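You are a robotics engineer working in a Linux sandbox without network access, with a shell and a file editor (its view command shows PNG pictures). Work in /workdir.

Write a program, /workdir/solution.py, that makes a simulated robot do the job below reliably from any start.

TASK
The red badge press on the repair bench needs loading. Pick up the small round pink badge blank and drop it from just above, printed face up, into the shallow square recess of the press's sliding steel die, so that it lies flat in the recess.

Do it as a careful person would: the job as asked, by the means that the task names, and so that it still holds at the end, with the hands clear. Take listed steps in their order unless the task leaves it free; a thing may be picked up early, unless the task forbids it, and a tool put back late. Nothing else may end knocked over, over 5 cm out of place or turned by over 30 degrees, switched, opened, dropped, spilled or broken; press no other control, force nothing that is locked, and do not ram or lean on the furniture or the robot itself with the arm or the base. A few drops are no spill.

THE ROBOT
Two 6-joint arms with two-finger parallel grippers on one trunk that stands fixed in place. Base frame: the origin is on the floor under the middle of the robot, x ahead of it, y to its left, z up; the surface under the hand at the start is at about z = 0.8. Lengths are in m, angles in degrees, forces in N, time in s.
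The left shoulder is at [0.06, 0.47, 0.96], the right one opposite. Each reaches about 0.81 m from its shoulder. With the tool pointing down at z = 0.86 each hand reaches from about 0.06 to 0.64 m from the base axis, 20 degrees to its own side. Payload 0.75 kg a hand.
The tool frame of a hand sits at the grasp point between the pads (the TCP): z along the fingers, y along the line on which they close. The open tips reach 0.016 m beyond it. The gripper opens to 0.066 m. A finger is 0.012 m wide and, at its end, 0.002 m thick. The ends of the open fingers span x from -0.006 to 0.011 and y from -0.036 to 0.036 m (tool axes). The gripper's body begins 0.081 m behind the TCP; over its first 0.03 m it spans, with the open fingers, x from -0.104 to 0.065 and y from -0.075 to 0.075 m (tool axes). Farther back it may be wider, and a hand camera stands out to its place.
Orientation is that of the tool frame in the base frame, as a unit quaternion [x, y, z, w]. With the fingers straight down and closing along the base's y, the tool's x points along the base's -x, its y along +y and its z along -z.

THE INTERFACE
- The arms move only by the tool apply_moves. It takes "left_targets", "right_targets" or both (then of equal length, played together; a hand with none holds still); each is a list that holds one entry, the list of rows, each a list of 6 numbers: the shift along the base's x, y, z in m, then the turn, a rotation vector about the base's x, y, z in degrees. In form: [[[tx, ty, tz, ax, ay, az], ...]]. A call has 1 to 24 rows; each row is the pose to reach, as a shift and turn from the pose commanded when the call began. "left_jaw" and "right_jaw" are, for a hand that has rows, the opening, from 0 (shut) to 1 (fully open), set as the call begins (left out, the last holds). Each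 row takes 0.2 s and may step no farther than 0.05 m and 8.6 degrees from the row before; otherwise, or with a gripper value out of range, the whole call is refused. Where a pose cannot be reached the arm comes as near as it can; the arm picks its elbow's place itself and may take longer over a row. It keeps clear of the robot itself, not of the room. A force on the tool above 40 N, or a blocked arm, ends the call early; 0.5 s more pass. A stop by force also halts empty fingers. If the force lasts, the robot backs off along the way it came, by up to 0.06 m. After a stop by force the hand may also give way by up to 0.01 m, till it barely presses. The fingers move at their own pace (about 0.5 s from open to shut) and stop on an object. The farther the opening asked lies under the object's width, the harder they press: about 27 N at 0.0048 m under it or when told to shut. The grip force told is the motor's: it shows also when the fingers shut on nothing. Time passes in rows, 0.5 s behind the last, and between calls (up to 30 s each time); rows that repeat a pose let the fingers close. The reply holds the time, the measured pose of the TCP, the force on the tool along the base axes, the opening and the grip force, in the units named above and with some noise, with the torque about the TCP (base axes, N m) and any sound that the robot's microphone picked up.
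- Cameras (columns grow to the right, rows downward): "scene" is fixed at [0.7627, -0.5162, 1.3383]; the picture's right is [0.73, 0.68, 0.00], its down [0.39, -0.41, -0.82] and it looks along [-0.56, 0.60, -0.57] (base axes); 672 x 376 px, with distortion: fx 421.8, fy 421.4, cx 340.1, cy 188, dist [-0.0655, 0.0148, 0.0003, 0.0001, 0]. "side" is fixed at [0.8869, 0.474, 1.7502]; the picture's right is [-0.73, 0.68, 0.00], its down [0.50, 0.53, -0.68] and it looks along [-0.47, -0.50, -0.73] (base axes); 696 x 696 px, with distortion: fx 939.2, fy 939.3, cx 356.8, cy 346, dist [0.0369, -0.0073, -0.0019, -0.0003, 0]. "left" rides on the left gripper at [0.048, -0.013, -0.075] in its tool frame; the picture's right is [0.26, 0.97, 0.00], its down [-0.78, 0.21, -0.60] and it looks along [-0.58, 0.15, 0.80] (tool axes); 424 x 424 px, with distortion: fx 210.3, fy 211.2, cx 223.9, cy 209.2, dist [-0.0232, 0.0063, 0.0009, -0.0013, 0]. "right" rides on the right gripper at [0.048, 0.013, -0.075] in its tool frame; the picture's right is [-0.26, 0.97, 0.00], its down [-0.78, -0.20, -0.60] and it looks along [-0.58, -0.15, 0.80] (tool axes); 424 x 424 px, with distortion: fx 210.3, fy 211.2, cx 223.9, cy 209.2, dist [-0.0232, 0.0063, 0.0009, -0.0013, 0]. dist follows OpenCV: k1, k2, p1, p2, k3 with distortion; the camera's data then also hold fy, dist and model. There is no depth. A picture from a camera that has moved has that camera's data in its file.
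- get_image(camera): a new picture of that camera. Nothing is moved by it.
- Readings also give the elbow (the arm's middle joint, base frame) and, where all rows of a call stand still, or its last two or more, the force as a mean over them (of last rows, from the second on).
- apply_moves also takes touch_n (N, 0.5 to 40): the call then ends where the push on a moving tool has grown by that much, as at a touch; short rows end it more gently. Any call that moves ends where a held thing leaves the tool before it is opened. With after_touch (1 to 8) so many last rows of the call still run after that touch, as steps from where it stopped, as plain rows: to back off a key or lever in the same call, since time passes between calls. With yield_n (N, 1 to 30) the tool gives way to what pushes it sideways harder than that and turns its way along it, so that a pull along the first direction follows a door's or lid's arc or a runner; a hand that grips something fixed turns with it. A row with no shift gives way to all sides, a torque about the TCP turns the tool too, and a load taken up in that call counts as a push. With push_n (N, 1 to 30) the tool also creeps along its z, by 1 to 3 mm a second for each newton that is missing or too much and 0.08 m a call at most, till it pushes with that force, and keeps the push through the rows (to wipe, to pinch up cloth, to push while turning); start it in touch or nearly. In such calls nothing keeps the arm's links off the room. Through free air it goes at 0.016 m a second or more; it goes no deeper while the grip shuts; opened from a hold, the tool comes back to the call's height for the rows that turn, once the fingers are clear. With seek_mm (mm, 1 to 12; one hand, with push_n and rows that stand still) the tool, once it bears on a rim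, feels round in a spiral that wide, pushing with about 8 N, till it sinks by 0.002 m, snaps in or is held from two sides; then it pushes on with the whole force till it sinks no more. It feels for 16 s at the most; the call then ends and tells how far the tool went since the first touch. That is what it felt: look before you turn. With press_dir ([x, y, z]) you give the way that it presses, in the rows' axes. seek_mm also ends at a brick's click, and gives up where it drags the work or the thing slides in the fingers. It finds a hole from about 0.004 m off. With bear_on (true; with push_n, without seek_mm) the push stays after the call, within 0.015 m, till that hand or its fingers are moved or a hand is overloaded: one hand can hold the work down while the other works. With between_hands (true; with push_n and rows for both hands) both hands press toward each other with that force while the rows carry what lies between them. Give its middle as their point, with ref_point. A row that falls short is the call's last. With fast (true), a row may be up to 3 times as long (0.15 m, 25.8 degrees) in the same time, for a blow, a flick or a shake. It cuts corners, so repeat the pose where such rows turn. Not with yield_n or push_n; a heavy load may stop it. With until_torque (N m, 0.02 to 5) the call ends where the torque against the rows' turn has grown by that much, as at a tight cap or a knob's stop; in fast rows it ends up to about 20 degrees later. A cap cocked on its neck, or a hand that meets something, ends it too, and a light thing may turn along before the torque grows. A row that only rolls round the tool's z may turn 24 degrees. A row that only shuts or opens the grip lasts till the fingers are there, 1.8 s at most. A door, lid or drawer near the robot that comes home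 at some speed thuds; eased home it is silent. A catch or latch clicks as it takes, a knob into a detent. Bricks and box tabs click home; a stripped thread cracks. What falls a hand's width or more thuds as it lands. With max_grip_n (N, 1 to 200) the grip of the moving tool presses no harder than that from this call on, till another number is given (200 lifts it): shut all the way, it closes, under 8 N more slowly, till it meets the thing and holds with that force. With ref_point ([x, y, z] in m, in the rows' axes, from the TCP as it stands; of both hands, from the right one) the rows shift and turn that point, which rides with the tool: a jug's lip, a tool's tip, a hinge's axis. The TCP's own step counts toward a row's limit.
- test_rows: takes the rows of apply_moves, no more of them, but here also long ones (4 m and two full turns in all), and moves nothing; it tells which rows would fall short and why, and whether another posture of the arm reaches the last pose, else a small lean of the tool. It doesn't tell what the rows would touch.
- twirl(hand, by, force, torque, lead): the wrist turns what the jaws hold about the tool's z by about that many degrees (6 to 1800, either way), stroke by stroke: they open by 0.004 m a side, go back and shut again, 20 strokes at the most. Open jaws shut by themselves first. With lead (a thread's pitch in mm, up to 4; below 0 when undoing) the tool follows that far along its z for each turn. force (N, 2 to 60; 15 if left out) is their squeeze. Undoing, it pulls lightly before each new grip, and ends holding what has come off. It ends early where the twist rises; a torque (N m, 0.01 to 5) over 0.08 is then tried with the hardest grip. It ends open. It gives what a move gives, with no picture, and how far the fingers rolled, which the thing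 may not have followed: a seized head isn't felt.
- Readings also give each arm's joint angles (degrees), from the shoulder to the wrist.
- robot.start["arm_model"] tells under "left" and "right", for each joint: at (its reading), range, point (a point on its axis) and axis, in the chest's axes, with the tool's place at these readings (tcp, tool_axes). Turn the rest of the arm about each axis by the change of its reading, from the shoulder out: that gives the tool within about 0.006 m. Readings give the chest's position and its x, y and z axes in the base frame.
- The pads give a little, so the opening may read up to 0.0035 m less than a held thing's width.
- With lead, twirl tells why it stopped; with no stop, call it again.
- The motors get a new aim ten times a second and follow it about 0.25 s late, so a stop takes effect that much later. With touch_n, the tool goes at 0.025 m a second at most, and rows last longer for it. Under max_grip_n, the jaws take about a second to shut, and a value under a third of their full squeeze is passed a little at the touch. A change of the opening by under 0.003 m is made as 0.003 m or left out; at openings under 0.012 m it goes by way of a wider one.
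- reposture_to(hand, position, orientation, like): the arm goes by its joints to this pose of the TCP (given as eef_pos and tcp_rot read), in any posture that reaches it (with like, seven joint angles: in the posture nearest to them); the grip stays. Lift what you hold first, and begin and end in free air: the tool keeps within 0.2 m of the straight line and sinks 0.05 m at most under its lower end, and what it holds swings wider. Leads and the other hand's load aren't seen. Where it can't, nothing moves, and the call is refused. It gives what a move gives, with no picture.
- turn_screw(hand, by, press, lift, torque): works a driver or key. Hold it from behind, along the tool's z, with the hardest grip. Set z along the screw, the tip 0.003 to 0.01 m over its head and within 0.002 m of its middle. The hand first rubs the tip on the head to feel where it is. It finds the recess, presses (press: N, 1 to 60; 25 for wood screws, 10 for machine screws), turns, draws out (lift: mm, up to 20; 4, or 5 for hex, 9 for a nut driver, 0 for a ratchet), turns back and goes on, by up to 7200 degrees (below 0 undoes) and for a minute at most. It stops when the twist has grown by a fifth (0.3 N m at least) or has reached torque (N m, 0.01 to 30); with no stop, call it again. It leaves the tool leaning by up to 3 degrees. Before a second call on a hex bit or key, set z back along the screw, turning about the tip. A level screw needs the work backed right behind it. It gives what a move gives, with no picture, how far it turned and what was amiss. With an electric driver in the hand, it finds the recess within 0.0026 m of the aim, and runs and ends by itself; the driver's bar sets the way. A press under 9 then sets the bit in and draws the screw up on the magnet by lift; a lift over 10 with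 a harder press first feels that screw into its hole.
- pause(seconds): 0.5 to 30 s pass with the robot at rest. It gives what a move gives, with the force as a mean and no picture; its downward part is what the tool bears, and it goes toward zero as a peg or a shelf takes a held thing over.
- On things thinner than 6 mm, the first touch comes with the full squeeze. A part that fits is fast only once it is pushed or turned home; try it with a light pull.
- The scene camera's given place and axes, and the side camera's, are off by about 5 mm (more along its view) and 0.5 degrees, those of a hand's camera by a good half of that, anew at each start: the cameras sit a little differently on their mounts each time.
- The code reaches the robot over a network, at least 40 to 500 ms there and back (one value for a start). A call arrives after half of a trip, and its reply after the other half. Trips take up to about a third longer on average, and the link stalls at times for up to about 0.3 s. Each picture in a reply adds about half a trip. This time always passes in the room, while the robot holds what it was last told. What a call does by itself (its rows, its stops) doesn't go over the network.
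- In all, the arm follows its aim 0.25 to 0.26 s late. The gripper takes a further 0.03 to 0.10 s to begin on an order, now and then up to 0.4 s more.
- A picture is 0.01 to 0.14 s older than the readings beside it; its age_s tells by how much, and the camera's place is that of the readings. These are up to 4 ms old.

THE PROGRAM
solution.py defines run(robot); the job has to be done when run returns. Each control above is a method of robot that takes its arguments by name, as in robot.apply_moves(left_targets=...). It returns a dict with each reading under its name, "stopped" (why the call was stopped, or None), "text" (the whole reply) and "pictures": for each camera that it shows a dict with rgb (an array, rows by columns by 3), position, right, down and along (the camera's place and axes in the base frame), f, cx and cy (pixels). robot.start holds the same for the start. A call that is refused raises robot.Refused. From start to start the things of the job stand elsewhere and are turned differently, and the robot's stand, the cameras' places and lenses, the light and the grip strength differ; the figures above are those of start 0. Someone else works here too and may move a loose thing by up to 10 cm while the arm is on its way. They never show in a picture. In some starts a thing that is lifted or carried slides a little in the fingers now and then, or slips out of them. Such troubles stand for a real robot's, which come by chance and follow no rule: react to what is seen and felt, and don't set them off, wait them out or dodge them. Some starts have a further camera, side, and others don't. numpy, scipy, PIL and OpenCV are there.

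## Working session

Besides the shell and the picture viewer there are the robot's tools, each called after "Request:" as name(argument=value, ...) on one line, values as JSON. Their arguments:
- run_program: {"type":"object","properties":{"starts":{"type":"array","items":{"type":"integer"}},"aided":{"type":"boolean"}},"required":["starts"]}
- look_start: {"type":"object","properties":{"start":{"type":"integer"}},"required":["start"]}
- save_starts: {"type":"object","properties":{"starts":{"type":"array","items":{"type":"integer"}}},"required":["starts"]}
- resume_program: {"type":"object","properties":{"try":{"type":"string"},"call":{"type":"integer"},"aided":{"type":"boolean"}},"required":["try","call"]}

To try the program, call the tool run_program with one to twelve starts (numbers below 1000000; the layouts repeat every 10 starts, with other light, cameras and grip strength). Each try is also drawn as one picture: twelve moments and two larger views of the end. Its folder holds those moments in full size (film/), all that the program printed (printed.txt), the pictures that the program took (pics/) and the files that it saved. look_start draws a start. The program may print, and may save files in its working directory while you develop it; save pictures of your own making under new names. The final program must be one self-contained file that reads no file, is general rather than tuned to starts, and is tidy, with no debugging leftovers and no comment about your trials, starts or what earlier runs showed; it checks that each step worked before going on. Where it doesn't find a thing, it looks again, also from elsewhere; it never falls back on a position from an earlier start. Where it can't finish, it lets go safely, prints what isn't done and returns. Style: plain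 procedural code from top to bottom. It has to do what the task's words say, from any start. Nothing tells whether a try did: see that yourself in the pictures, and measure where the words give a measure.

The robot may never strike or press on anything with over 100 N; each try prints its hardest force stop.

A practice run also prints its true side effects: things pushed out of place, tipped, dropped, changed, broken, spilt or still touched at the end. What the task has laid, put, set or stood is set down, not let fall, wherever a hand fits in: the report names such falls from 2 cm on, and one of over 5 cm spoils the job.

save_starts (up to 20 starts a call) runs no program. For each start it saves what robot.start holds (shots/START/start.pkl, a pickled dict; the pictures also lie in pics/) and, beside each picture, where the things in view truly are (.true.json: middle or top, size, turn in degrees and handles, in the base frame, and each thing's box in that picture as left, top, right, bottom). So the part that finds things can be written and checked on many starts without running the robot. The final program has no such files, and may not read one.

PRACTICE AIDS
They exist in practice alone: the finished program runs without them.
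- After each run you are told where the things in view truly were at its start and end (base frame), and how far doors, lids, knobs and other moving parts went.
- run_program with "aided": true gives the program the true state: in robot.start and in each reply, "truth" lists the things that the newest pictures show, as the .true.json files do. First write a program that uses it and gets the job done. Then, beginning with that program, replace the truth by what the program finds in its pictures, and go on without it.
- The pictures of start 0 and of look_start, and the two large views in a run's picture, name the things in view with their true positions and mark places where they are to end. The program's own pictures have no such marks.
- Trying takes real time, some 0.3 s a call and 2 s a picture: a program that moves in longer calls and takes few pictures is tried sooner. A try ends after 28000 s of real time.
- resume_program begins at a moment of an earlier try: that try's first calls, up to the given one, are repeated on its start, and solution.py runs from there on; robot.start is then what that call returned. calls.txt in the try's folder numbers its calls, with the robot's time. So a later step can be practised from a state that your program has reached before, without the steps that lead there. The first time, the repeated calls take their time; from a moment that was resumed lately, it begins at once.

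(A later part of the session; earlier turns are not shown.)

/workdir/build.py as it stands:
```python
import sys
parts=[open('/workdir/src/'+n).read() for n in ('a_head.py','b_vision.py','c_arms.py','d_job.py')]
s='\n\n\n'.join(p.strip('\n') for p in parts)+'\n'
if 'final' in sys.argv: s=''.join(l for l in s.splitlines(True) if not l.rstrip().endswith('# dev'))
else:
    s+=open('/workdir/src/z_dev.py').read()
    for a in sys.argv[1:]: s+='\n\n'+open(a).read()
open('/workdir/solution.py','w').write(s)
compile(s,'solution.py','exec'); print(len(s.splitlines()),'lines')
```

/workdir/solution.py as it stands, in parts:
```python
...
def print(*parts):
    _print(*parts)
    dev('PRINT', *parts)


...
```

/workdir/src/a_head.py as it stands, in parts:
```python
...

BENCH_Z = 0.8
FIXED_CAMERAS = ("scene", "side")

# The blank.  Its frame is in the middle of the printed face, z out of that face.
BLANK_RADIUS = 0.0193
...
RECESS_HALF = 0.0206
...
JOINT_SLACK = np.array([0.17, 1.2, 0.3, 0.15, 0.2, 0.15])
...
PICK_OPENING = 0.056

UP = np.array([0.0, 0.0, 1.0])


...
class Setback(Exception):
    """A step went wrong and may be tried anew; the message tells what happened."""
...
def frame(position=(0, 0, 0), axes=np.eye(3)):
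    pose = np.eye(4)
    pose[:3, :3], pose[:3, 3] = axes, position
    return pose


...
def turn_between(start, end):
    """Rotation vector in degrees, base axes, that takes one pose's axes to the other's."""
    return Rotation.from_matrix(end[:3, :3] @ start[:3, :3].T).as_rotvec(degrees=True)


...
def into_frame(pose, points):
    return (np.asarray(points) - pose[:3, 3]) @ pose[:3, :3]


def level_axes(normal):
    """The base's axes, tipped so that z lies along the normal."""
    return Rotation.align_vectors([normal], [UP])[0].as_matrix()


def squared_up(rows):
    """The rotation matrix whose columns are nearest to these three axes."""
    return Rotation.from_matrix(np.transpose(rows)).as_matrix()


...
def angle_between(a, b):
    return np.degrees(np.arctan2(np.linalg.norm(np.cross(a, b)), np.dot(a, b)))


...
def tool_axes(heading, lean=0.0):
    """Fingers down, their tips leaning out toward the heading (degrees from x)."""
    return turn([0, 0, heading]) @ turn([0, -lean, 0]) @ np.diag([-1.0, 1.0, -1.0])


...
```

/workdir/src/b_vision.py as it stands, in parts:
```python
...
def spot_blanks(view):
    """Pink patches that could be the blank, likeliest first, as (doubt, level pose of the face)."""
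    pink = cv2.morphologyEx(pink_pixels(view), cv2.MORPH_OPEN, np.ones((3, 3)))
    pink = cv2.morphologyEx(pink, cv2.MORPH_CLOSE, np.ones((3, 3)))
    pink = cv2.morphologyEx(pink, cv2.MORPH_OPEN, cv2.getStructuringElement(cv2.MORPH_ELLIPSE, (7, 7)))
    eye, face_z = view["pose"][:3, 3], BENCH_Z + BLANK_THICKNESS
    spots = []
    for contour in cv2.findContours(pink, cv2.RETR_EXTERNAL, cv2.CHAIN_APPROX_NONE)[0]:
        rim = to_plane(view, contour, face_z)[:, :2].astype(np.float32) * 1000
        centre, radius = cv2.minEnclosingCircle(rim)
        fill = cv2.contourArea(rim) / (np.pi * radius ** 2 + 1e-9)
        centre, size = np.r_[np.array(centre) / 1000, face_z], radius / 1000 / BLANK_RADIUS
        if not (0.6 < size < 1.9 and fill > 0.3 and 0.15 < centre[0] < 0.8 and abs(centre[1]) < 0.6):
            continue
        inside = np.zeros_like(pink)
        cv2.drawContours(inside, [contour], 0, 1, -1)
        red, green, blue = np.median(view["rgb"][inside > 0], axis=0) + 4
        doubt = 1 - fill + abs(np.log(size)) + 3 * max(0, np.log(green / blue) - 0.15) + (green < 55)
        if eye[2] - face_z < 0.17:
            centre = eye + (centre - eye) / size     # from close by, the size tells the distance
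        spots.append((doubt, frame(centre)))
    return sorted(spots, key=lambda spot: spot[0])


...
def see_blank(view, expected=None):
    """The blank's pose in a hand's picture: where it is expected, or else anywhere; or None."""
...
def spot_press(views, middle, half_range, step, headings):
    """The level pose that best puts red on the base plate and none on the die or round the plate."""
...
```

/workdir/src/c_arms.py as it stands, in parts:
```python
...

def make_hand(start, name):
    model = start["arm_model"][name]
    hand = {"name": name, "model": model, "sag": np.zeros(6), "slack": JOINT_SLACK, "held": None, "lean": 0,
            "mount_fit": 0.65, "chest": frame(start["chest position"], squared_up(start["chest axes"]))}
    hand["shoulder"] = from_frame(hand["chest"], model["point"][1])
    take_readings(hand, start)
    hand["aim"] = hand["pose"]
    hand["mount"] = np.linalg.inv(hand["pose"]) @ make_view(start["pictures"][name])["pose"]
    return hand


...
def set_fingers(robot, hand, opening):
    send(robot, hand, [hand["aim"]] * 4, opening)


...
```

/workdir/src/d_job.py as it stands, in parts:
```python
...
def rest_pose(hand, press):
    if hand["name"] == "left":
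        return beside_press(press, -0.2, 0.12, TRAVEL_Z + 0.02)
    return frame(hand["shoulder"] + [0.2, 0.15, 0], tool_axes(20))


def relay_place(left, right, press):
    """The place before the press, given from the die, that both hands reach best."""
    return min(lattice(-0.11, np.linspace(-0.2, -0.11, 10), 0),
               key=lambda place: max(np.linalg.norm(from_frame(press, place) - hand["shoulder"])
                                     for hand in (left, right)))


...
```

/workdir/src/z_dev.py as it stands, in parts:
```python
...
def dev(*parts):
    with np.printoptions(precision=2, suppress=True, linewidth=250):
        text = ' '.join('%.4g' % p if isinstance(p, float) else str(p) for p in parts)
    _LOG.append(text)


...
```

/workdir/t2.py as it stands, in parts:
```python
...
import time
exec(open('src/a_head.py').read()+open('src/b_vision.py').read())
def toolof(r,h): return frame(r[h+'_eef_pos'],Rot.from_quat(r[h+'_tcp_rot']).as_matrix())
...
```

```bash
cd /workdir && python build.py final && grep -nE "dev|aim_offset|AIM_OFF|NO_FIXED|open\(|truth|pickle" solution.py; python - <<'E'
import ast,re
s=open('/workdir/solution.py').read(); t=ast.parse(s)
names=[n.name for n in t.body if isinstance(n,(ast.FunctionDef,ast.ClassDef))]+[x.id for n in t.body if isinstance(n,ast.Assign) for x in n.targets if isinstance(x,ast.Name)]
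print('used once:',[n for n in names if len(re.findall(r'\b'+n+r'\b',s))<2])
print('long:',[(i+1,len(l)) for i,l in enumerate(s.splitlines()) if len(l)>120])
for f in t.body:
    if isinstance(f,ast.FunctionDef):
        loads={n.id for n in ast.walk(f) if isinstance(n,ast.Name) and isinstance(n.ctx,ast.Load)}
        st={n.id for n in ast.walk(f) if isinstance(n,ast.Name) and isinstance(n.ctx,ast.Store)}|{a.arg for a in f.args.args}
        u=st-loads-{'_'}
        if u: print(f.name,'unused',u)
E
python -m pyflakes solution.py 2>&1 | head; sed -n '/^# -* getting about/,$p' solution.py
```

```text
1057 lines
used once: ['run']
long: [(981, 122)]
spot_blanks unused {'red'}
ring_outline unused {'eye'}
python3.13: No module named pyflakes
# ---------------------------------------------------------------- getting about

def beside_press(press, x, y, z):
    """The tool pointing down at a place given from the die, at height z."""
    return at_height(press @ frame([x, y, 0], tool_axes(0)), z)


def rest_pose(hand, press):
    if hand["name"] == "left":
        return beside_press(press, -0.2, 0.12, TRAVEL_Z + 0.02)
    return frame(hand["shoulder"] + [0.2, 0.15, 0], tool_axes(20))


def relay_place(left, right, press):
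    """The place before the press, given from the die, that both hands reach best."""
    return min(lattice(-0.11, np.linspace(-0.2, -0.11, 10), 0),
               key=lambda place: max(np.linalg.norm(from_frame(press, place) - hand["shoulder"])
                                     for hand in (left, right)))


def plan_route(hand, press, goal):
    """A way up, across and down to a pose that is short and keeps well clear of the press."""
    up, over = (at_height(pose, max(pose[2, 3], CLEAR_Z)) for pose in (hand["pose"], goal))
    gate = leaned_to_reach(hand, beside_press(press, -0.2, -0.04, TRAVEL_Z))
    routes = [[up, over], [up, gate, over]]
    for sidestep in lattice(0, [0, -0.08, 0.06, 0.12], [0, 0.05]):
        aside = frame(sidestep) @ up
        backed = frame([gate[0, 3], aside[1, 3], max(aside[2, 3], TRAVEL_Z)], up[:3, :3])
        if within_reach(hand, aside):
            routes += [[up, aside, backed, over], [up, aside, backed, gate, over]]
    costs = [np.sum(1 + 50 * np.exp(-clearances(hand, through(route, 0.012, 8.0), FULL_OPENING, press) / 0.01))
             for route in routes]
    return [*routes[np.argmin(costs)], goal]


def go_to(robot, hand, press, goal, opening=None):
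    route = plan_route(hand, press, leaned_to_reach(hand, goal))
    travel(robot, hand, route, opening=opening)


def rest(robot, hand, press):
    if np.linalg.norm((rest_pose(hand, press) - hand["pose"])[:3, 3]) > 0.03:
        go_to(robot, hand, press, rest_pose(hand, press))


# ---------------------------------------------------------------- finding things

def fixed_views(robot):
    return [make_view(robot.get_image(camera=camera)["pictures"][camera])
            for camera in FIXED_CAMERAS if camera in robot.start["pictures"]]


def all_views(robot, left, right):
    return fixed_views(robot) + [look(robot, left), look(robot, right)]


def place_press(views):
    """The press's rough pose from several pictures together."""
    rough, _ = spot_press(views, (0.45, 0.1), 0.3, 0.015, np.arange(-30, 31, 15))
    rough, score = spot_press(views, rough[:3, 3], 0.024, 0.004, heading_of(rough) + np.arange(-12, 13, 4))
    if score < 0.35:
        raise Setback("the press is not in plain sight")
    return rough


def find_press(robot, left, right, views):
    """The press's upright pose.  The left hand, which may be close to the lever, waits for a rough one."""
    for attempt in range(4):
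        try:
            if attempt:
                lookout = right["shoulder"] + [0.15 + 0.05 * attempt, 0.25, 0.02]
                travel(robot, right, [frame(lookout, tool_axes(80, 25))])
                views = all_views(robot, left, right)
            rough = place_press(views)
            rest(robot, right, rough)
            rest(robot, left, rough)
            rough = place_press(views + [look(robot, left)])
            go_to(robot, left, rough, beside_press(rough, -0.06 - 0.01 * attempt, -0.025, TRAVEL_Z), FULL_OPENING)
            press = see_press(look(robot, left), rough)
            if press is None:
                raise Setback("the die is not where the press was seen")
            return upright(press, left["pose"][:3, 3])      # its tilt is the error of the hand's reading
        except Setback as setback:
            print(f"Looking again: {setback}.")
    raise Unfinished("the press's die was not found")


def find_blank(robot, left, right, press, last_hand, tried):
    """The blank's pose: from the hand last used, from the fixed cameras, or from the hands at other places."""
    rise(robot, last_hand, CLEAR_Z)
    if last_hand["opening"] < PICK_OPENING - 0.015:
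        set_fingers(robot, last_hand, PICK_OPENING)
    blank = see_blank(look(robot, last_hand))
    if blank is not None:
        return blank

    rest(robot, last_hand, press)
    spots = [spot for view in fixed_views(robot) for spot in spot_blanks(view) if not tried_at(spot[1], tried)]
    doubt, blank = min(spots, key=lambda spot: spot[0], default=(np.inf, None))
    if doubt < 0.45:
        return blank

    for hand, x, y, z in ((left, -0.14, 0.0, 0.9), (left, -0.08, -0.08, 0.9), (left, -0.03, 0.0, CLEAR_Z),
                          (right, -0.14, -0.2, 0.94), (right, -0.12, -0.32, 0.94), (right, 0.02, -0.3, 0.94),
                          (right, 0.0, -0.19, 0.92)):
        rest(robot, right if hand is left else left, press)
        go_to(robot, hand, press, beside_press(press, x, y, z), FULL_OPENING)
        blank = see_blank(look(robot, hand))
        if blank is not None:
            return blank
    raise Unfinished("no blank was found with its printed face up")


def tried_at(blank, tried):
    """The headings of the grips that failed at this place."""
    return [heading for place, heading in tried if np.linalg.norm((place - blank)[:2, 3]) < 0.012]


def see_die(view, press, blank):
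    hide_blank(view, blank)
    die = see_press(view, press)
    if die is None:
        raise Setback("the die was lost from sight")
    return die


# ---------------------------------------------------------------- picking up

def bearing(hand, place):
    outward = place - hand["shoulder"]
    return np.degrees(np.arctan2(outward[1], outward[0]))


def grip_pose(blank, heading, lean, height):
    """The tool astride the blank, with the fingertips so high above its underside.  A steep tilt isn't followed."""
    tilt = turn_between(frame(), frame(axes=level_axes(blank[:3, 2]))) * min(1, LEVEL_TILT / (tilt_of(blank) + 1e-9))
    axes = tool_axes(heading, lean)
    behind = turn([0, 0, heading]) @ [0.0047 * np.exp(-lean / 20), 0, 0]
    corner = UP * (height - BLANK_THICKNESS) - behind
    return frame(blank[:3, 3], turn(tilt)) @ frame(corner - axes @ [TIP_NEAR_X, 0, TIP_Z], axes)


def choose_grip(left, right, press, blank, tried):
    """The hand, heading and lean that reach the blank and keep clear of the press; the left if it can.

    The left hand keeps its lean at the die, so it leans far only if the blank can't be brought nearer.
    A blank that doesn't lie on the bench is taken across its slope.
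    """
    propped = tilt_of(blank) > LEVEL_TILT or blank[2, 3] > BENCH_Z + 0.02
    slope = propped * blank[:3, 2] / max(0.09, np.linalg.norm(blank[:2, 2]))
    brought_over = np.linalg.norm((into_frame(press, blank[:3, 3]) - relay_place(left, right, press))[:2]) < 0.025
    loading_leans = [lean for lean in range(0, 28 if brought_over else 16, 3)
                     if within_reach(left, grip_pose(press, heading_of(press), lean, ENTRY_GAP))]
    options = []
    for hand, leans, handicap in ((left, loading_leans, 0), (right, range(0, 46, 3), 30)):
        outward = bearing(hand, blank[:3, 3])
        for heading in outward + np.arange(-90, 91, 10):
            for lean in leans:
                low, high = (grip_pose(blank, heading, lean, height) for height in (0, HOVER_HEIGHT))
                high = at_height(high, max(high[2, 3], TRAVEL_Z))
                if within_reach(hand, high):
                    room = clearances(hand, [low, high], PICK_OPENING, press, blank[2, 3] + 0.003).min()
                    cost = (handicap + lean + 0.05 * abs(heading - outward / 2) + 6000 * max(0, 0.015 - room)
                            + 130 * abs(slope @ tool_axes(heading)[:, 1])
                            + 15 * sum(abs(heading - failed) < 25 for failed in tried_at(blank, tried)))
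                    if room > 0.002:
                        options.append((cost, hand, heading, lean))
                        break
    if not options:
        raise Unfinished("no hand can get at the blank")
    return min(options, key=lambda option: option[0])[1:]


def pick_up(robot, hand, press, blank, heading, lean):
    """Come down astride the blank, guided by the hand's camera, take it by its rim and lift it."""
    go_to(robot, hand, press, grip_pose(blank, heading, lean, HOVER_HEIGHT), PICK_OPENING)
    planned = blank
    for height, across, upright_miss in ((HOVER_HEIGHT, 0.004, 0.015), (0.009, 0.0015, 0.004)):
        for trial in range(10):
            if trial or height < HOVER_HEIGHT:
                steer(robot, hand, grip_pose(blank, heading, lean, height))
            before, blank = blank, see_blank(look(robot, hand, at_fingers=trial == 0), blank)
            if blank is None or np.linalg.norm((blank - planned)[:2, 3]) > 0.03:
                raise Setback("the blank is not where it was seen")
            if tilt_of(blank) > tilt_of(planned) + 1.5 * LEVEL_TILT:
                raise Setback("the blank lies more steeply than it seemed")
            miss = (grip_pose(blank, heading, lean, height) - hand["pose"])[:3, 3]
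            still = np.linalg.norm((blank - before)[:3, 3]) < 0.003
            if still and np.linalg.norm(miss[:2]) < across and abs(miss[2]) < upright_miss:
                break
        else:
            raise Setback("the fingers did not come into line with the blank")

    for depth in (0.002, 0.004, 0.007):
        travel(robot, hand, [grip_pose(blank, heading, lean, -depth)], stride=0.004, touching=True)
        blank = see_blank(look(robot, hand), blank)
        if blank is None:
            raise Setback("the blank is not between the fingers")
        miss = (grip_pose(blank, heading, lean, 0) - hand["pose"])[:3, 3]
        if np.linalg.norm(miss[:2]) > 0.004:
            raise Setback("the fingers came down askew")
        if miss[2] > -0.0008:
            break
    if miss[2] < -0.003:
        raise Setback("something keeps the fingers from getting down beside the blank")

    set_fingers(robot, hand, 0.0)
    if abs(hand["opening"] - 2 * BLANK_RADIUS) > 0.005:
        raise Setback("the fingers missed the blank")
    hand["held"], hand["lean"] = np.linalg.inv(hand["pose"]) @ blank, lean
    rise(robot, hand, hand["pose"][2, 3] + CARRY_HEIGHT)


def check_held(hand, view):
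    """The pose of the blank in the hand, measured anew, as it may slide in the fingers or slip out."""
    blank = see_blank(view, hand["pose"] @ hand["held"]) if hand["opening"] > 0.03 else None
    if blank is None:
        hand["held"] = None
        raise Setback("the blank is no longer in the hand")
    hand["held"] = np.linalg.inv(hand["pose"]) @ blank
    return blank


# ---------------------------------------------------------------- carrying

def askew(hand):
    """Whether the blank is tilted so far in the fingers that it has to be set down and taken anew."""
    return angle_between(tool_axes(0, hand["lean"]) @ hand["held"][:3, 2], UP) > 6


def carrying_axes(hand):
    """The tool's axes at heading 0: those that hold the blank level, unless it is askew."""
    axes = tool_axes(0, hand["lean"])
    return axes if askew(hand) else level_axes(axes @ hand["held"][:3, 2]).T @ axes


def underside(hand):
    """How far below the middle of the carried blank's face the lowest thing is: its own rim or a fingertip."""
    points = np.vstack([from_frame(hand["held"], circle(BLANK_RADIUS, 24, -BLANK_THICKNESS)),
                        lattice([TIP_FAR_X, TIP_NEAR_X], [-BLANK_RADIUS, BLANK_RADIUS], TIP_Z)])
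    return np.max((hand["held"][:3, 3] - points) @ carrying_axes(hand)[2])


def holding_at(hand, place, heading):
    """The tool pose, at this heading, that puts the held blank on a place."""
    axes = turn([0, 0, heading]) @ carrying_axes(hand)
    return place @ frame(UP * underside(hand) - axes @ hand["held"][:3, 3], axes)


def carry(robot, hand, press, place, heading):
    """Carry the blank low along the press's front, to above a place given from the die."""
    start = into_frame(press, check_held(hand, look(robot, hand))[:3, 3])
    facing = heading_of(np.linalg.inv(press) @ hand["pose"] @ frame(axes=tool_axes(0)))
    corners = [(start[0], start[1], facing), (min(start[0], LANE_X), start[1], facing),
               (min(place[0], LANE_X), place[1], heading), (place[0], place[1], heading)]
    low_boxes = PRESS_BOXES[PRESS_BOXES[:, 1, 2] < 0.03]
    waypoints = []
    for step in through([frame([x, y, 0], turn([0, 0, angle])) for x, y, angle in corners], 0.01, 3.5):
        x, y = step[:2, 3]
        beneath = (abs(np.clip([x, y], low_boxes[:, 0, :2], low_boxes[:, 1, :2]) - [x, y]) < [0.04, 0.036]).all(1)
        z = np.max(low_boxes[beneath, 1, 2] + ENTRY_GAP, initial=CARRY_HEIGHT - DIE_HEIGHT)
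        waypoints.append(holding_at(hand, press @ frame([x, y, z]), heading_of(step)))
    travel(robot, hand, waypoints, stride=0.012)


def set_down(robot, hand, left, right, press):
    """Set the held blank down on the bench before the press, where both hands reach it."""
    place = relay_place(left, right, press)
    heading = bearing(hand, from_frame(press, place)) - heading_of(press)
    carry(robot, hand, press, place, heading)
    check_held(hand, look(robot, hand))
    for depth in (0.005, 0.01, 0.015):
        goal = holding_at(hand, at_height(press @ frame(place), BENCH_Z - depth), heading)
        travel(robot, hand, [goal], stride=0.004, touching=True)
        if hand["pose"][2, 3] > goal[2, 3] + 0.003:
            break
    set_fingers(robot, hand, PICK_OPENING)
    hand["held"] = None


# ---------------------------------------------------------------- loading the die

def drop_into_recess(robot, hand, press):
    """Bring the blank in from the press's front, centre it just above the recess and let it go."""
    carry(robot, hand, press, (ENTRY_X, 0), 0)
    die = press
    for trial in range(40):
        view = look(robot, hand)
        blank = check_held(hand, view)
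        if askew(hand):
            raise Setback("the blank has tilted in the fingers")
        die = see_die(view, die, blank)
        x, y, gap = into_frame(die, from_frame(blank, -underside(hand) * UP))
        tilt, off_centre = angle_between(blank[:3, 2], die[:3, 2]), max(abs(x), abs(y))
        if off_centre < 0.00035 + 0.00001 * trial and abs(gap - DROP_GAP) < 0.0015 and tilt < 3.5:
            set_fingers(robot, hand, 2 * BLANK_RADIUS + 0.008)
            hand["held"] = None
            return
        if off_centre < 0.008:
            place = [0, 0, DROP_GAP]
        elif gap < ENTRY_GAP - 0.005:
            place = [x, y, ENTRY_GAP]
        else:
            place = [0, 0, ENTRY_GAP]
        steer(robot, hand, holding_at(hand, die @ frame(place), 0))
    raise Setback("the blank did not come into line with the recess")


def place_on_die(robot, hand, press, blank):
    """The pose, given from the die, of a blank that is on it: both are seen in one picture from above."""
    lookout = beside_press(press, -0.01, 0, CLEAR_Z)
    if np.linalg.norm((hand["pose"] - lookout)[:3, 3]) > 0.02 or np.linalg.norm(turn_between(hand["pose"], lookout)) > 20:
        go_to(robot, hand, press, lookout, PICK_OPENING)
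    view = look(robot, hand)
    blank = see_blank(view, blank)
    if blank is None:
        raise Setback("the blank is not on the die")
    return np.linalg.inv(see_die(view, press, blank)) @ blank


def lies_in_recess(placed):
    x, y, z = from_frame(placed, -BLANK_THICKNESS * UP)
    return max(abs(x), abs(y)) < 0.002 and z < 0.001 - RECESS_DEPTH and tilt_of(placed) < 2.2


def load_press(robot, left, right, press):
    """Take whichever step the blank's whereabouts call for, until it lies in the recess."""
    hand, tried, setbacks = left, [], 0
    for _ in range(24):
        try:
            if hand["held"] is not None and (hand is right or askew(hand)):
                set_down(robot, hand, left, right, press)
            elif hand["held"] is not None:
                drop_into_recess(robot, hand, press)
            else:
                blank = find_blank(robot, left, right, press, hand, tried)
                if np.linalg.norm((blank - press)[:2, 3]) < 0.02:
                    rest(robot, right, press)
                    hand = left
                    placed = place_on_die(robot, left, press, blank)
                    if lies_in_recess(placed):
                        return
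                    blank = press @ placed
                hand, heading, lean = choose_grip(left, right, press, blank, tried)
                rest(robot, right if hand is left else left, press)
                tried.append((blank, heading))
                pick_up(robot, hand, press, blank, heading, lean)
                tried.pop()
        except Setback as setback:
            print(f"Trying again: {setback}.")
            setbacks += 1
            if setbacks > 7:
                break
    raise Unfinished("too many steps went wrong")


def withdraw(robot, hand, left, right, press):
    """Set down what the hand still holds and take it clear of the press."""
    for _ in range(3):
        try:
            if hand["held"] is not None:
                set_down(robot, hand, left, right, press)
            rest(robot, hand, press)
            return
        except (Setback, robot.Refused) as setback:
            print(f"Withdrawing again: {setback}.")
    print(f"Not done: the {hand['name']} hand is not clear of the work.")


def run(robot):
    left, right = make_hand(robot.start, "left"), make_hand(robot.start, "right")
    pictures = robot.start["pictures"]
    views = [make_view(pictures[camera]) for camera in FIXED_CAMERAS if camera in pictures]
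    views += [hand_view(hand, pictures[hand["name"]], at_fingers=True) for hand in (left, right)]
    for attempt in range(3):
        press, trouble = None, None
        try:
            press = find_press(robot, left, right, all_views(robot, left, right) if attempt else views)
            load_press(robot, left, right, press)
        except (Unfinished, Setback, robot.Refused) as reason:
            trouble = reason
        if press is not None:
            withdraw(robot, right, left, right, press)
            withdraw(robot, left, left, right, press)
        if trouble is None:
            print("The blank lies flat in the die's recess, printed face up.")
            return
    print(f"Not done: the blank is not in the die's recess, as {trouble}.")
```

```bash
cd /workdir && python - <<'E'
p='src/d_job.py'; s=open(p).read()
def rep(a,b):
    global s
    assert s.count(a)==1,a
    s=s.replace(a,b)
rep('''    blank = see_blank(view, hand["pose"] @ hand["held"]) if hand["opening"] > 0.03 else None
    if blank is None:
        hand["held"] = None
        raise Setback("the blank is no longer in the hand")
    hand["held"] = np.linalg.inv(hand["pose"]) @ blank
    dev('  held', hand['held'][:3, 3] * 1e3, np.degrees(hand['held'][:2, 2]), 'w', hand['opening'])  # dev
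    return blank
''','''    if hand["opening"] < BLANK_RADIUS:
        hand["held"] = None
        raise Setback("the blank is no longer in the hand")
    blank = see_blank(view, hand["pose"] @ hand["held"])
    hand["held_in_sight"] = blank is not None
    if blank is not None:
        hand["held"] = np.linalg.inv(hand["pose"]) @ blank
    dev('  held', hand['held'][:3, 3] * 1e3, np.degrees(hand['held'][:2, 2]), 'w', hand['opening'], hand['held_in_sight'])  # dev
    return hand["pose"] @ hand["held"]
''')
rep('''    """Whether the blank is tilted so far in the fingers that it has to be set down and taken anew."""
    return angle_between(tool_axes(0, hand["lean"]) @ hand["held"][:3, 2], UP) > 6
''','''    """Whether the blank has tilted far in the fingers, or out of sight, so that it must be set down and taken anew."""
    return not hand["held_in_sight"] or angle_between(tool_axes(0, hand["lean"]) @ hand["held"][:3, 2], UP) > 6
''')
rep('''        raise Setback("the fingers missed the blank")
    hand["held"], hand["lean"] = np.linalg.inv(hand["pose"]) @ blank, lean
''','''        set_fingers(robot, hand, PICK_OPENING)
        raise Setback("the fingers missed the blank")
    hand.update(held=np.linalg.inv(hand["pose"]) @ blank, held_in_sight=True, lean=lean)
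''')
rep('''"the blank has tilted in the fingers"''','''"the blank sits badly in the fingers"''')
rep('''    if np.linalg.norm((hand["pose"] - lookout)[:3, 3]) > 0.02 or np.linalg.norm(turn_between(hand["pose"], lookout)) > 20:
''','''    if distance(hand["pose"], lookout) > 0.02 or np.linalg.norm(turn_between(hand["pose"], lookout)) > 20:
''')
rep('''np.linalg.norm((rest_pose(hand, press) - hand["pose"])[:3, 3]) > 0.03''','''distance(hand["pose"], rest_pose(hand, press)) > 0.03''')
rep('''np.linalg.norm((place - blank)[:2, 3]) < 0.012''','''level_distance(place, blank) < 0.012''')
rep('''np.linalg.norm((into_frame(press, blank[:3, 3]) - relay_place(left, right, press))[:2]) < 0.025''','''level_distance(blank, press @ frame(relay_place(left, right, press))) < 0.025''')
rep('''np.linalg.norm((blank - planned)[:2, 3]) > 0.03''','''level_distance(blank, planned) > 0.03''')
rep('''            still = np.linalg.norm((blank - before)[:3, 3]) < 0.003
            if still and np.linalg.norm(miss[:2]) < across and abs(miss[2]) < upright_miss:
''','''            if distance(blank, before) < 0.003 and np.linalg.norm(miss[:2]) < across and abs(miss[2]) < upright_miss:
''')
rep('''np.linalg.norm((blank - press)[:2, 3]) < 0.02''','''level_distance(blank, press) < RECESS_HALF''')
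rep('''spot_press(views, (0.45, 0.1), 0.3, 0.015,''','''spot_press(views, WORK_MIDDLE, WORK_HALF, 0.015,''')
open(p,'w').write(s)

p='src/a_head.py'; s=open(p).read()
rep('''BENCH_Z = 0.8
''','''# The bench, and the square of it in which the press is looked for.
BENCH_Z = 0.8
WORK_MIDDLE = (0.45, 0.1)
WORK_HALF = 0.3
''')
rep('''def level_axes(normal):''','''def distance(start, end):
    return np.linalg.norm((end - start)[:3, 3])


def level_distance(start, end):
    return np.linalg.norm((end - start)[:2, 3])


def level_axes(normal):''')
rep('''WORK_HALF = 0.3
FIXED_CAMERAS = ("scene", "side")
''','''WORK_HALF = 0.3
''')
rep('''UP = np.array([0.0, 0.0, 1.0])
''','''FIXED_CAMERAS = ("scene", "side")
UP = np.array([0.0, 0.0, 1.0])
''')
open(p,'w').write(s)

p='src/b_vision.py'; s=open(p).read()
rep('''        red, green, blue = np.median(view["rgb"][inside > 0], axis=0) + 4''','''        _, green, blue = np.median(view["rgb"][inside > 0], axis=0) + 4''')
open(p,'w').write(s)

p='src/c_arms.py'; s=open(p).read()
rep('''    hand = {"name": name, "model": model, "sag": np.zeros(6), "slack": JOINT_SLACK, "held": None, "lean": 0,
            "mount_fit": 0.65, "chest": frame(start["chest position"], squared_up(start["chest axes"]))}
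''','''    hand = {"name": name, "model": model, "chest": frame(start["chest position"], squared_up(start["chest axes"])),
            "sag": np.zeros(6), "slack": JOINT_SLACK, "mount_fit": 0.65,
            "held": None, "held_in_sight": False, "lean": 0}
''')
rep('''def make_hand(start, name):
''','''def make_hand(start, name):
    """What is known of a hand.  "held" is the blank's pose in the tool frame, "mount" the camera's."""
''')
open(p,'w').write(s)
open('exp/blind.py','w').write('''
_check_held, _count = check_held, [0]


def check_held(hand, view):
    if hand["name"] == "left":
        _count[0] += 1
        if 4 <= _count[0] <= 6:
            view = dict(view, rgb=view["rgb"] * 0 + 100, rosy=view["rosy"] * 0)
    return _check_held(hand, view)
''')
E
python build.py exp/blind.py
python - <<'E'
import glob,re,numpy as np
for f in sorted(glob.glob('/workdir/runs/02[4-7]_start*/dev.txt')+glob.glob('/workdir/runs/015_start*/dev.txt')):
    prev=None
    for l in open(f):
        if l.startswith('grip'): prev=None
        m=re.match(r'  held \[(.*?)\] \[(.*?)\]',l)
        if m:
            v=np.array((m.group(1)+' '+m.group(2)).split(),float)
            if prev is not None and (abs(v-prev)[:3].max()>0.3 or abs(v-prev)[3:].max()>1.2): print(f[-22:],prev,v)
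            prev=v
E
```

```text
1165 lines
ns/015_start16/dev.txt [ 3.75 -0.3  11.52  0.19  0.4 ] [ 5.14 -0.24 12.17  0.26  0.32]
ns/015_start16/dev.txt [ 4.62 -0.03 11.83 -0.33  0.2 ] [ 4.6  -0.04 14.32 -0.26  0.6 ]
ns/015_start23/dev.txt [ 7.940e+00 -1.000e-02  1.404e+01 -1.540e+01 -3.800e-01] [  9.82  -0.29  13.35 -15.53   0.21]
s/024_start104/dev.txt [ 4.42  0.15 12.41  0.14 -0.05] [ 5.46  0.09 12.57  0.08  0.21]
s/026_start114/dev.txt [ 4.530e+00  9.000e-02  1.185e+01 -1.000e-02 -7.000e-02] [ 2.71  0.04 11.84  0.02  0.15]
s/026_start119/dev.txt [ 3.36  0.19 12.54  0.33 -0.18] [ 1.98  0.06 12.42  0.35  0.43]
s/026_start122/dev.txt [ 2.83  0.16 12.62 -5.78 -0.2 ] [ 2.5   0.18 12.7  -5.69 -0.09]
ns/027_start39/dev.txt [  5.48   0.18  13.   -17.67   0.04] [  6.35   0.18  15.49 -17.8    0.21]
```

Request:
run_program(starts=[15,17,25], aided=true)

```text
start 15: the program ran to its end; ended at 104 s after 69 calls; force stops 0; side effects: none; picture: runs/028_start15/film.png
truly, at the start (base frame, m): badge blank middle [0.307, -0.093, 0.802], turned 93.0 degrees; badge press die cup top [0.411, 0.11, 0.837], turned 0.0 degrees; badge press ram middle [0.411, 0.225, 0.9], slid to 0.0 (shut 0.0, open 0.029); badge press lever middle [0.411, 0.189, 1.139], turned to -0.0 degrees (shut 0.0, open 55.0); badge press middle [0.411, 0.19, 0.895], turned 0.0 degrees; badge press die middle [0.411, 0.105, 0.829], slid to 0.0 (shut 0.0, open 0.115); solder reel middle [0.56, 0.23, 0.813], turned -90.0 degrees; flat batteries tray middle [0.56, 0.095, 0.808], turned -90.0 degrees; battery tester bay spring middle [0.545, -0.046, 0.827], slid to -0.0 (shut 0.0, open 0.003); battery tester test button middle [0.57, -0.084, 0.829], slid to -0.0 (shut 0.0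, open 0.002); battery tester middle [0.585, -0.065, 0.816], turned -90.0 degrees; yellow patch cable middle [0.601, -0.26, 0.804]; pedal board middle [0.58, 0.37, 0.81], turned -95.0 degrees; brass tip cleaner middle [0.67, 0.21, 0.815], turned -90.0 degrees; battery middle [0.69, 0.101, 0.811], turned -90.0 degrees; battery middle [0.69, 0.067, 0.811], turned -90.0 degrees
truly, at the end (base frame, m): badge blank middle [0.41, 0.11, 0.839], turned 133.0 degrees; badge press die cup top [0.411, 0.11, 0.837], turned 0.0 degrees; badge press ram middle [0.411, 0.225, 0.9], slid to 0.0 (shut 0.0, open 0.029); badge press middle [0.411, 0.19, 0.895], turned 0.0 degrees; badge press die middle [0.411, 0.105, 0.829], slid to 0.0 (shut 0.0, open 0.115); badge press lever middle [0.411, 0.189, 1.139], turned to -0.0 degrees (shut 0.0, open 55.0); solder reel middle [0.56, 0.23, 0.813], turned -90.0 degrees; yellow patch cable middle [0.601, -0.26, 0.804]; grey patch cable middle [0.601, -0.41, 0.804]; flat batteries tray middle [0.56, 0.095, 0.808], turned -90.0 degrees; battery tester test button middle [0.57, -0.084, 0.829], slid to -0.0 (shut 0.0, open 0.002); pedal board middle [0.58, 0.37, 0.81], turned -95.0 degrees; battery tester middle [0.585, -0.065, 0.816], turned -90.0 degrees
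truly, parts that move: badge press ram slides from 0 (shut) to 29 (open) mm: 0 at the start, 0 to 0 on the way, 0 at the end; badge press lever turns from 0 (shut) to 55 (open) degrees: -0 at the start, -0 to -0 on the way, -0 at the end; badge press die slides from 0 (shut) to 115 (open) mm: 0 at the start, 0 to 0 on the way, 0 at the end; battery tester bay spring slides from 0 (shut) to 3 (open) mm: -0 at the start, -0 to -0 on the way, -0 at the end; battery tester test button slides from 0 (shut) to 2 (open) mm: -0 at the start, -0 to -0 on the way, -0 at the end
Trying again: the blank sits badly in the fingers.
Trying again: the left arm stopped: stopped in row 20 (left hand): the held thing left the tool; the commanded pose is now the measured one.
Trying again: the blank is no longer in the hand.
The blank lies flat in the die's recess, printed face up.

start 17: the program ran to its end; ended at 138 s after 72 calls; force stops 0; side effects: none; picture: runs/028_start17/film.png
truly, at the start (base frame, m): badge blank middle [0.394, 0.029, 0.802], turned 73.0 degrees; badge press die cup top [0.41, 0.16, 0.837], turned 0.0 degrees; badge press lever middle [0.41, 0.239, 1.139], turned to -0.0 degrees (shut 0.0, open 55.0); badge press ram middle [0.41, 0.275, 0.9], slid to 0.0 (shut 0.0, open 0.029); badge press middle [0.41, 0.24, 0.895], turned 0.0 degrees; badge press die middle [0.41, 0.155, 0.829], slid to 0.0 (shut 0.0, open 0.115); battery tester bay spring middle [0.545, 0.004, 0.827], slid to -0.0 (shut 0.0, open 0.003); solder reel middle [0.56, 0.28, 0.813], turned -90.0 degrees; battery tester test button middle [0.57, -0.034, 0.829], slid to -0.0 (shut 0.0, open 0.002); battery tester middle [0.585, -0.015, 0.816], turned -90.0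 degrees; pedal board middle [0.58, 0.42, 0.81], turned -95.0 degrees; flat batteries tray middle [0.56, 0.145, 0.808], turned -90.0 degrees; yellow patch cable middle [0.601, -0.21, 0.804]; brass tip cleaner middle [0.67, 0.26, 0.815], turned -90.0 degrees; weak valves tray middle [0.56, 0.58, 0.808], turned -90.0 degrees
truly, at the end (base frame, m): badge blank middle [0.41, 0.161, 0.839], turned 103.0 degrees; badge press die cup top [0.41, 0.16, 0.837], turned 0.0 degrees; badge press ram middle [0.41, 0.275, 0.9], slid to 0.0 (shut 0.0, open 0.029); badge press middle [0.41, 0.24, 0.895], turned 0.0 degrees; badge press die middle [0.41, 0.155, 0.829], slid to 0.0 (shut 0.0, open 0.115); badge press lever middle [0.41, 0.239, 1.139], turned to -0.0 degrees (shut 0.0, open 55.0); solder reel middle [0.56, 0.28, 0.813], turned -90.0 degrees; grey patch cable middle [0.601, -0.36, 0.804]; flat batteries tray middle [0.56, 0.145, 0.808], turned -90.0 degrees; yellow patch cable middle [0.601, -0.21, 0.804]; pedal board middle [0.58, 0.42, 0.81], turned -95.0 degrees; cassette middle [0.57, -0.56, 0.804], turned -98.0 degrees; battery tester bay spring middle [0.545, 0.004, 0.827], slid to -0.0 (shut 0.0, open 0.003); battery tester test button middle [0.57, -0.034, 0.829], slid to -0.0 (shut 0.0, open 0.002)
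truly, parts that move: badge press lever turns from 0 (shut) to 55 (open) degrees: -0 at the start, -0 to -0 on the way, -0 at the end; badge press ram slides from 0 (shut) to 29 (open) mm: 0 at the start, 0 to 0 on the way, 0 at the end; badge press die slides from 0 (shut) to 115 (open) mm: 0 at the start, 0 to 0 on the way, 0 at the end; battery tester bay spring slides from 0 (shut) to 3 (open) mm: -0 at the start, -0 to -0 on the way, -0 at the end; battery tester test button slides from 0 (shut) to 2 (open) mm: -0 at the start, -0 to -0 on the way, -0 at the end
Trying again: the blank sits badly in the fingers.
The blank lies flat in the die's recess, printed face up.

start 25: the program ran to its end; ended at 113 s after 69 calls; force stops 0; side effects: none; picture: runs/028_start25/film.png
truly, at the start (base frame, m): badge blank middle [0.307, -0.093, 0.802], turned 93.0 degrees; badge press die cup top [0.41, 0.11, 0.837], turned 0.0 degrees; badge press ram middle [0.41, 0.225, 0.9], slid to 0.0 (shut 0.0, open 0.029); badge press lever middle [0.41, 0.189, 1.139], turned to -0.0 degrees (shut 0.0, open 55.0); badge press middle [0.41, 0.19, 0.895], turned 0.0 degrees; badge press die middle [0.41, 0.105, 0.829], slid to 0.0 (shut 0.0, open 0.115); battery tester test button middle [0.57, -0.084, 0.829], slid to -0.0 (shut 0.0, open 0.002); battery tester bay spring middle [0.545, -0.046, 0.827], slid to -0.0 (shut 0.0, open 0.003); yellow patch cable middle [0.601, -0.26, 0.804]; battery tester middle [0.585, -0.065, 0.816], turned -90.0 degrees; flat batteries tray middle [0.56, 0.095, 0.808], turned -90.0 degrees; solder reel middle [0.56, 0.23, 0.813], turned -90.0 degrees; grey patch cable middle [0.601, -0.41, 0.804]; yellow patch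 plug middle [0.741, -0.235, 0.807], turned -97.0 degrees; felt bench block middle [0.715, -0.055, 0.812], turned -90.0 degrees; battery middle [0.69, -0.001, 0.811], turned -90.0 degrees
truly, at the end (base frame, m): badge blank middle [0.41, 0.11, 0.839], turned 121.0 degrees; badge press die cup top [0.41, 0.11, 0.837], turned 0.0 degrees; badge press ram middle [0.41, 0.225, 0.9], slid to 0.0 (shut 0.0, open 0.029); badge press middle [0.41, 0.19, 0.895], turned 0.0 degrees; badge press die middle [0.41, 0.105, 0.829], slid to 0.0 (shut 0.0, open 0.115); badge press lever middle [0.41, 0.189, 1.139], turned to -0.0 degrees (shut 0.0, open 55.0); solder reel middle [0.56, 0.23, 0.813], turned -90.0 degrees; yellow patch cable middle [0.601, -0.26, 0.804]; grey patch cable middle [0.601, -0.41, 0.804]; flat batteries tray middle [0.56, 0.095, 0.808], turned -90.0 degrees; battery tester test button middle [0.57, -0.084, 0.829], slid to -0.0 (shut 0.0, open 0.002); pedal board middle [0.58, 0.37, 0.81], turned -95.0 degrees; battery tester bay spring middle [0.545, -0.046, 0.827], slid to -0.0 (shut 0.0, open 0.003); battery tester middle [0.585, -0.065, 0.816], turned -90.0 degrees
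truly, parts that move: badge press ram slides from 0 (shut) to 29 (open) mm: 0 at the start, 0 to 0 on the way, 0 at the end; badge press lever turns from 0 (shut) to 55 (open) degrees: -0 at the start, -0 to -0 on the way, -0 at the end; badge press die slides from 0 (shut) to 115 (open) mm: 0 at the start, 0 to 0 on the way, 0 at the end; battery tester test button slides from 0 (shut) to 2 (open) mm: -0 at the start, -0 to -0 on the way, -0 at the end; battery tester bay spring slides from 0 (shut) to 3 (open) mm: -0 at the start, -0 to -0 on the way, -0 at the end
Trying again: the blank sits badly in the fingers.
The blank lies flat in the die's recess, printed face up.
```

```bash
cd /workdir && python build.py final && grep -cE "dev|aim_offset|AIM_OFF|NO_FIXED|open\(|truth|pickle" solution.py; awk 'length>120' solution.py; cp solution.py final_v1.py; md5sum solution.py; sed -n 1,85p solution.py
```

```text
1072 lines
0
a11da45475395ae04b6b0085448867de  solution.py
"""Drop the pink badge blank, printed face up, into the recess of the press's die.

The left hand loads the die.  A blank beyond its reach is first brought over by
the right hand.  The arms' readings are too coarse for the fit, so each grip and
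the drop are steered by the hand's camera, which sees fingers, blank and die in
one picture.  Poses are 4 x 4 matrices in the base frame as that hand reads it.
"""
import cv2
import numpy as np
from scipy.ndimage import gaussian_filter1d
from scipy.spatial.transform import Rotation

# The bench, and the square of it in which the press is looked for.
BENCH_Z = 0.8
WORK_MIDDLE = (0.45, 0.1)
WORK_HALF = 0.3

# The blank.  Its frame is in the middle of the printed face, z out of that face.
BLANK_RADIUS = 0.0193
BLANK_THICKNESS = 0.004
RING_RADIUS = 0.01574
LEVEL_TILT = 10.0       # a level blank may seem to tilt by up to so many degrees, as the arms read coarsely

# The press.  Its frame is in the middle of the die's top, y toward the ram, z up.
DIE_HEIGHT = 0.04
DIE_HALF = 0.0334
RECESS_HALF = 0.0206
RECESS_DEPTH = 0.003
PLATE_Z = -0.0227
RAIL_Z = -0.0157
PRESS_BOXES = np.array([
    [[-0.075, -0.06, -DIE_HEIGHT], [0.075, 0.22, PLATE_Z]],             # base plate
    [[-0.044, -0.05, PLATE_Z], [-0.036, 0.15, RAIL_Z]],                 # near rail
    [[0.036, -0.05, PLATE_Z], [0.044, 0.15, RAIL_Z]],                   # far rail
    [[-DIE_HALF, -DIE_HALF, PLATE_Z], [DIE_HALF, DIE_HALF, 0.0]],       # die
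    [[-0.013, -0.066, PLATE_Z], [0.013, -DIE_HALF, -0.004]],            # its tab
    [[-0.009, -0.064, PLATE_Z], [0.009, -0.046, 0.024]],                # its knob
    [[-0.025, 0.09, 0.02], [0.025, 0.16, 0.15]],                        # ram
    [[-0.025, 0.155, PLATE_Z], [0.025, 0.215, 0.155]],                  # column
    *np.linspace([[-0.008, 0.17, 0.136], [0.008, 0.194, 0.164]],        # lever, in steps
                 [[-0.008, 0.038, 0.326], [0.008, 0.062, 0.354]], 10),
    [[-0.058, 0.035, 0.325], [0.058, 0.065, 0.355]]])                   # its handle

# The fingers, in the tool frame.  A tip is an edge along x.
TIP_Z = 0.016
TIP_NEAR_X = 0.0086
TIP_FAR_X = -0.0009
FULL_OPENING = 0.066

# The rest of the hand, as balls (x, y, z, radius) in the tool frame.
HAND_BALLS = np.vstack([
    np.linspace([-0.017, -0.058, -0.097, 0.02], [-0.017, 0.058, -0.097, 0.02], 9),    # the fingers' rail
    np.linspace([0.017, -0.058, -0.097, 0.02], [0.017, 0.058, -0.097, 0.02], 9),
    np.linspace([-0.08, 0, -0.108, 0.03], [0.042, 0, -0.09, 0.03], 9),                # camera mounts
    np.linspace([0, 0, -0.115, 0.035], [0, 0, -0.2, 0.035], 6)])                      # wrist

# The arms.  Joint angles and the slack that friction gives them are in degrees.
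MOVING_JOINTS = (0, 1, 3, 4, 5, 6)
JOINT_SLACK = np.array([0.17, 1.2, 0.3, 0.15, 0.2, 0.15])
FINE_SLACK = np.array([0.1, 0, 0.17, 0, 0.11, 0])
SHOULDER_SWAY = np.array([0, 0.3, 0, 0, 0, 0])
WRIST_BEHIND_TCP = 0.2
WRIST_REACH = 0.592
LINK_LENGTH = 0.303
FOREARM_RADIUS = 0.03

# The moves.  Empty hands travel above the die's knob and below the lever's handle.
CLEAR_Z = 0.88
TRAVEL_Z = 0.9
LANE_X = -0.105
ENTRY_X = -0.062
HOVER_HEIGHT = 0.04
CARRY_HEIGHT = 0.02
ENTRY_GAP = 0.011
DROP_GAP = 0.003
PICK_OPENING = 0.056

FIXED_CAMERAS = ("scene", "side")
UP = np.array([0.0, 0.0, 1.0])


class Unfinished(Exception):
    """The job cannot go on; the message tells why."""
```

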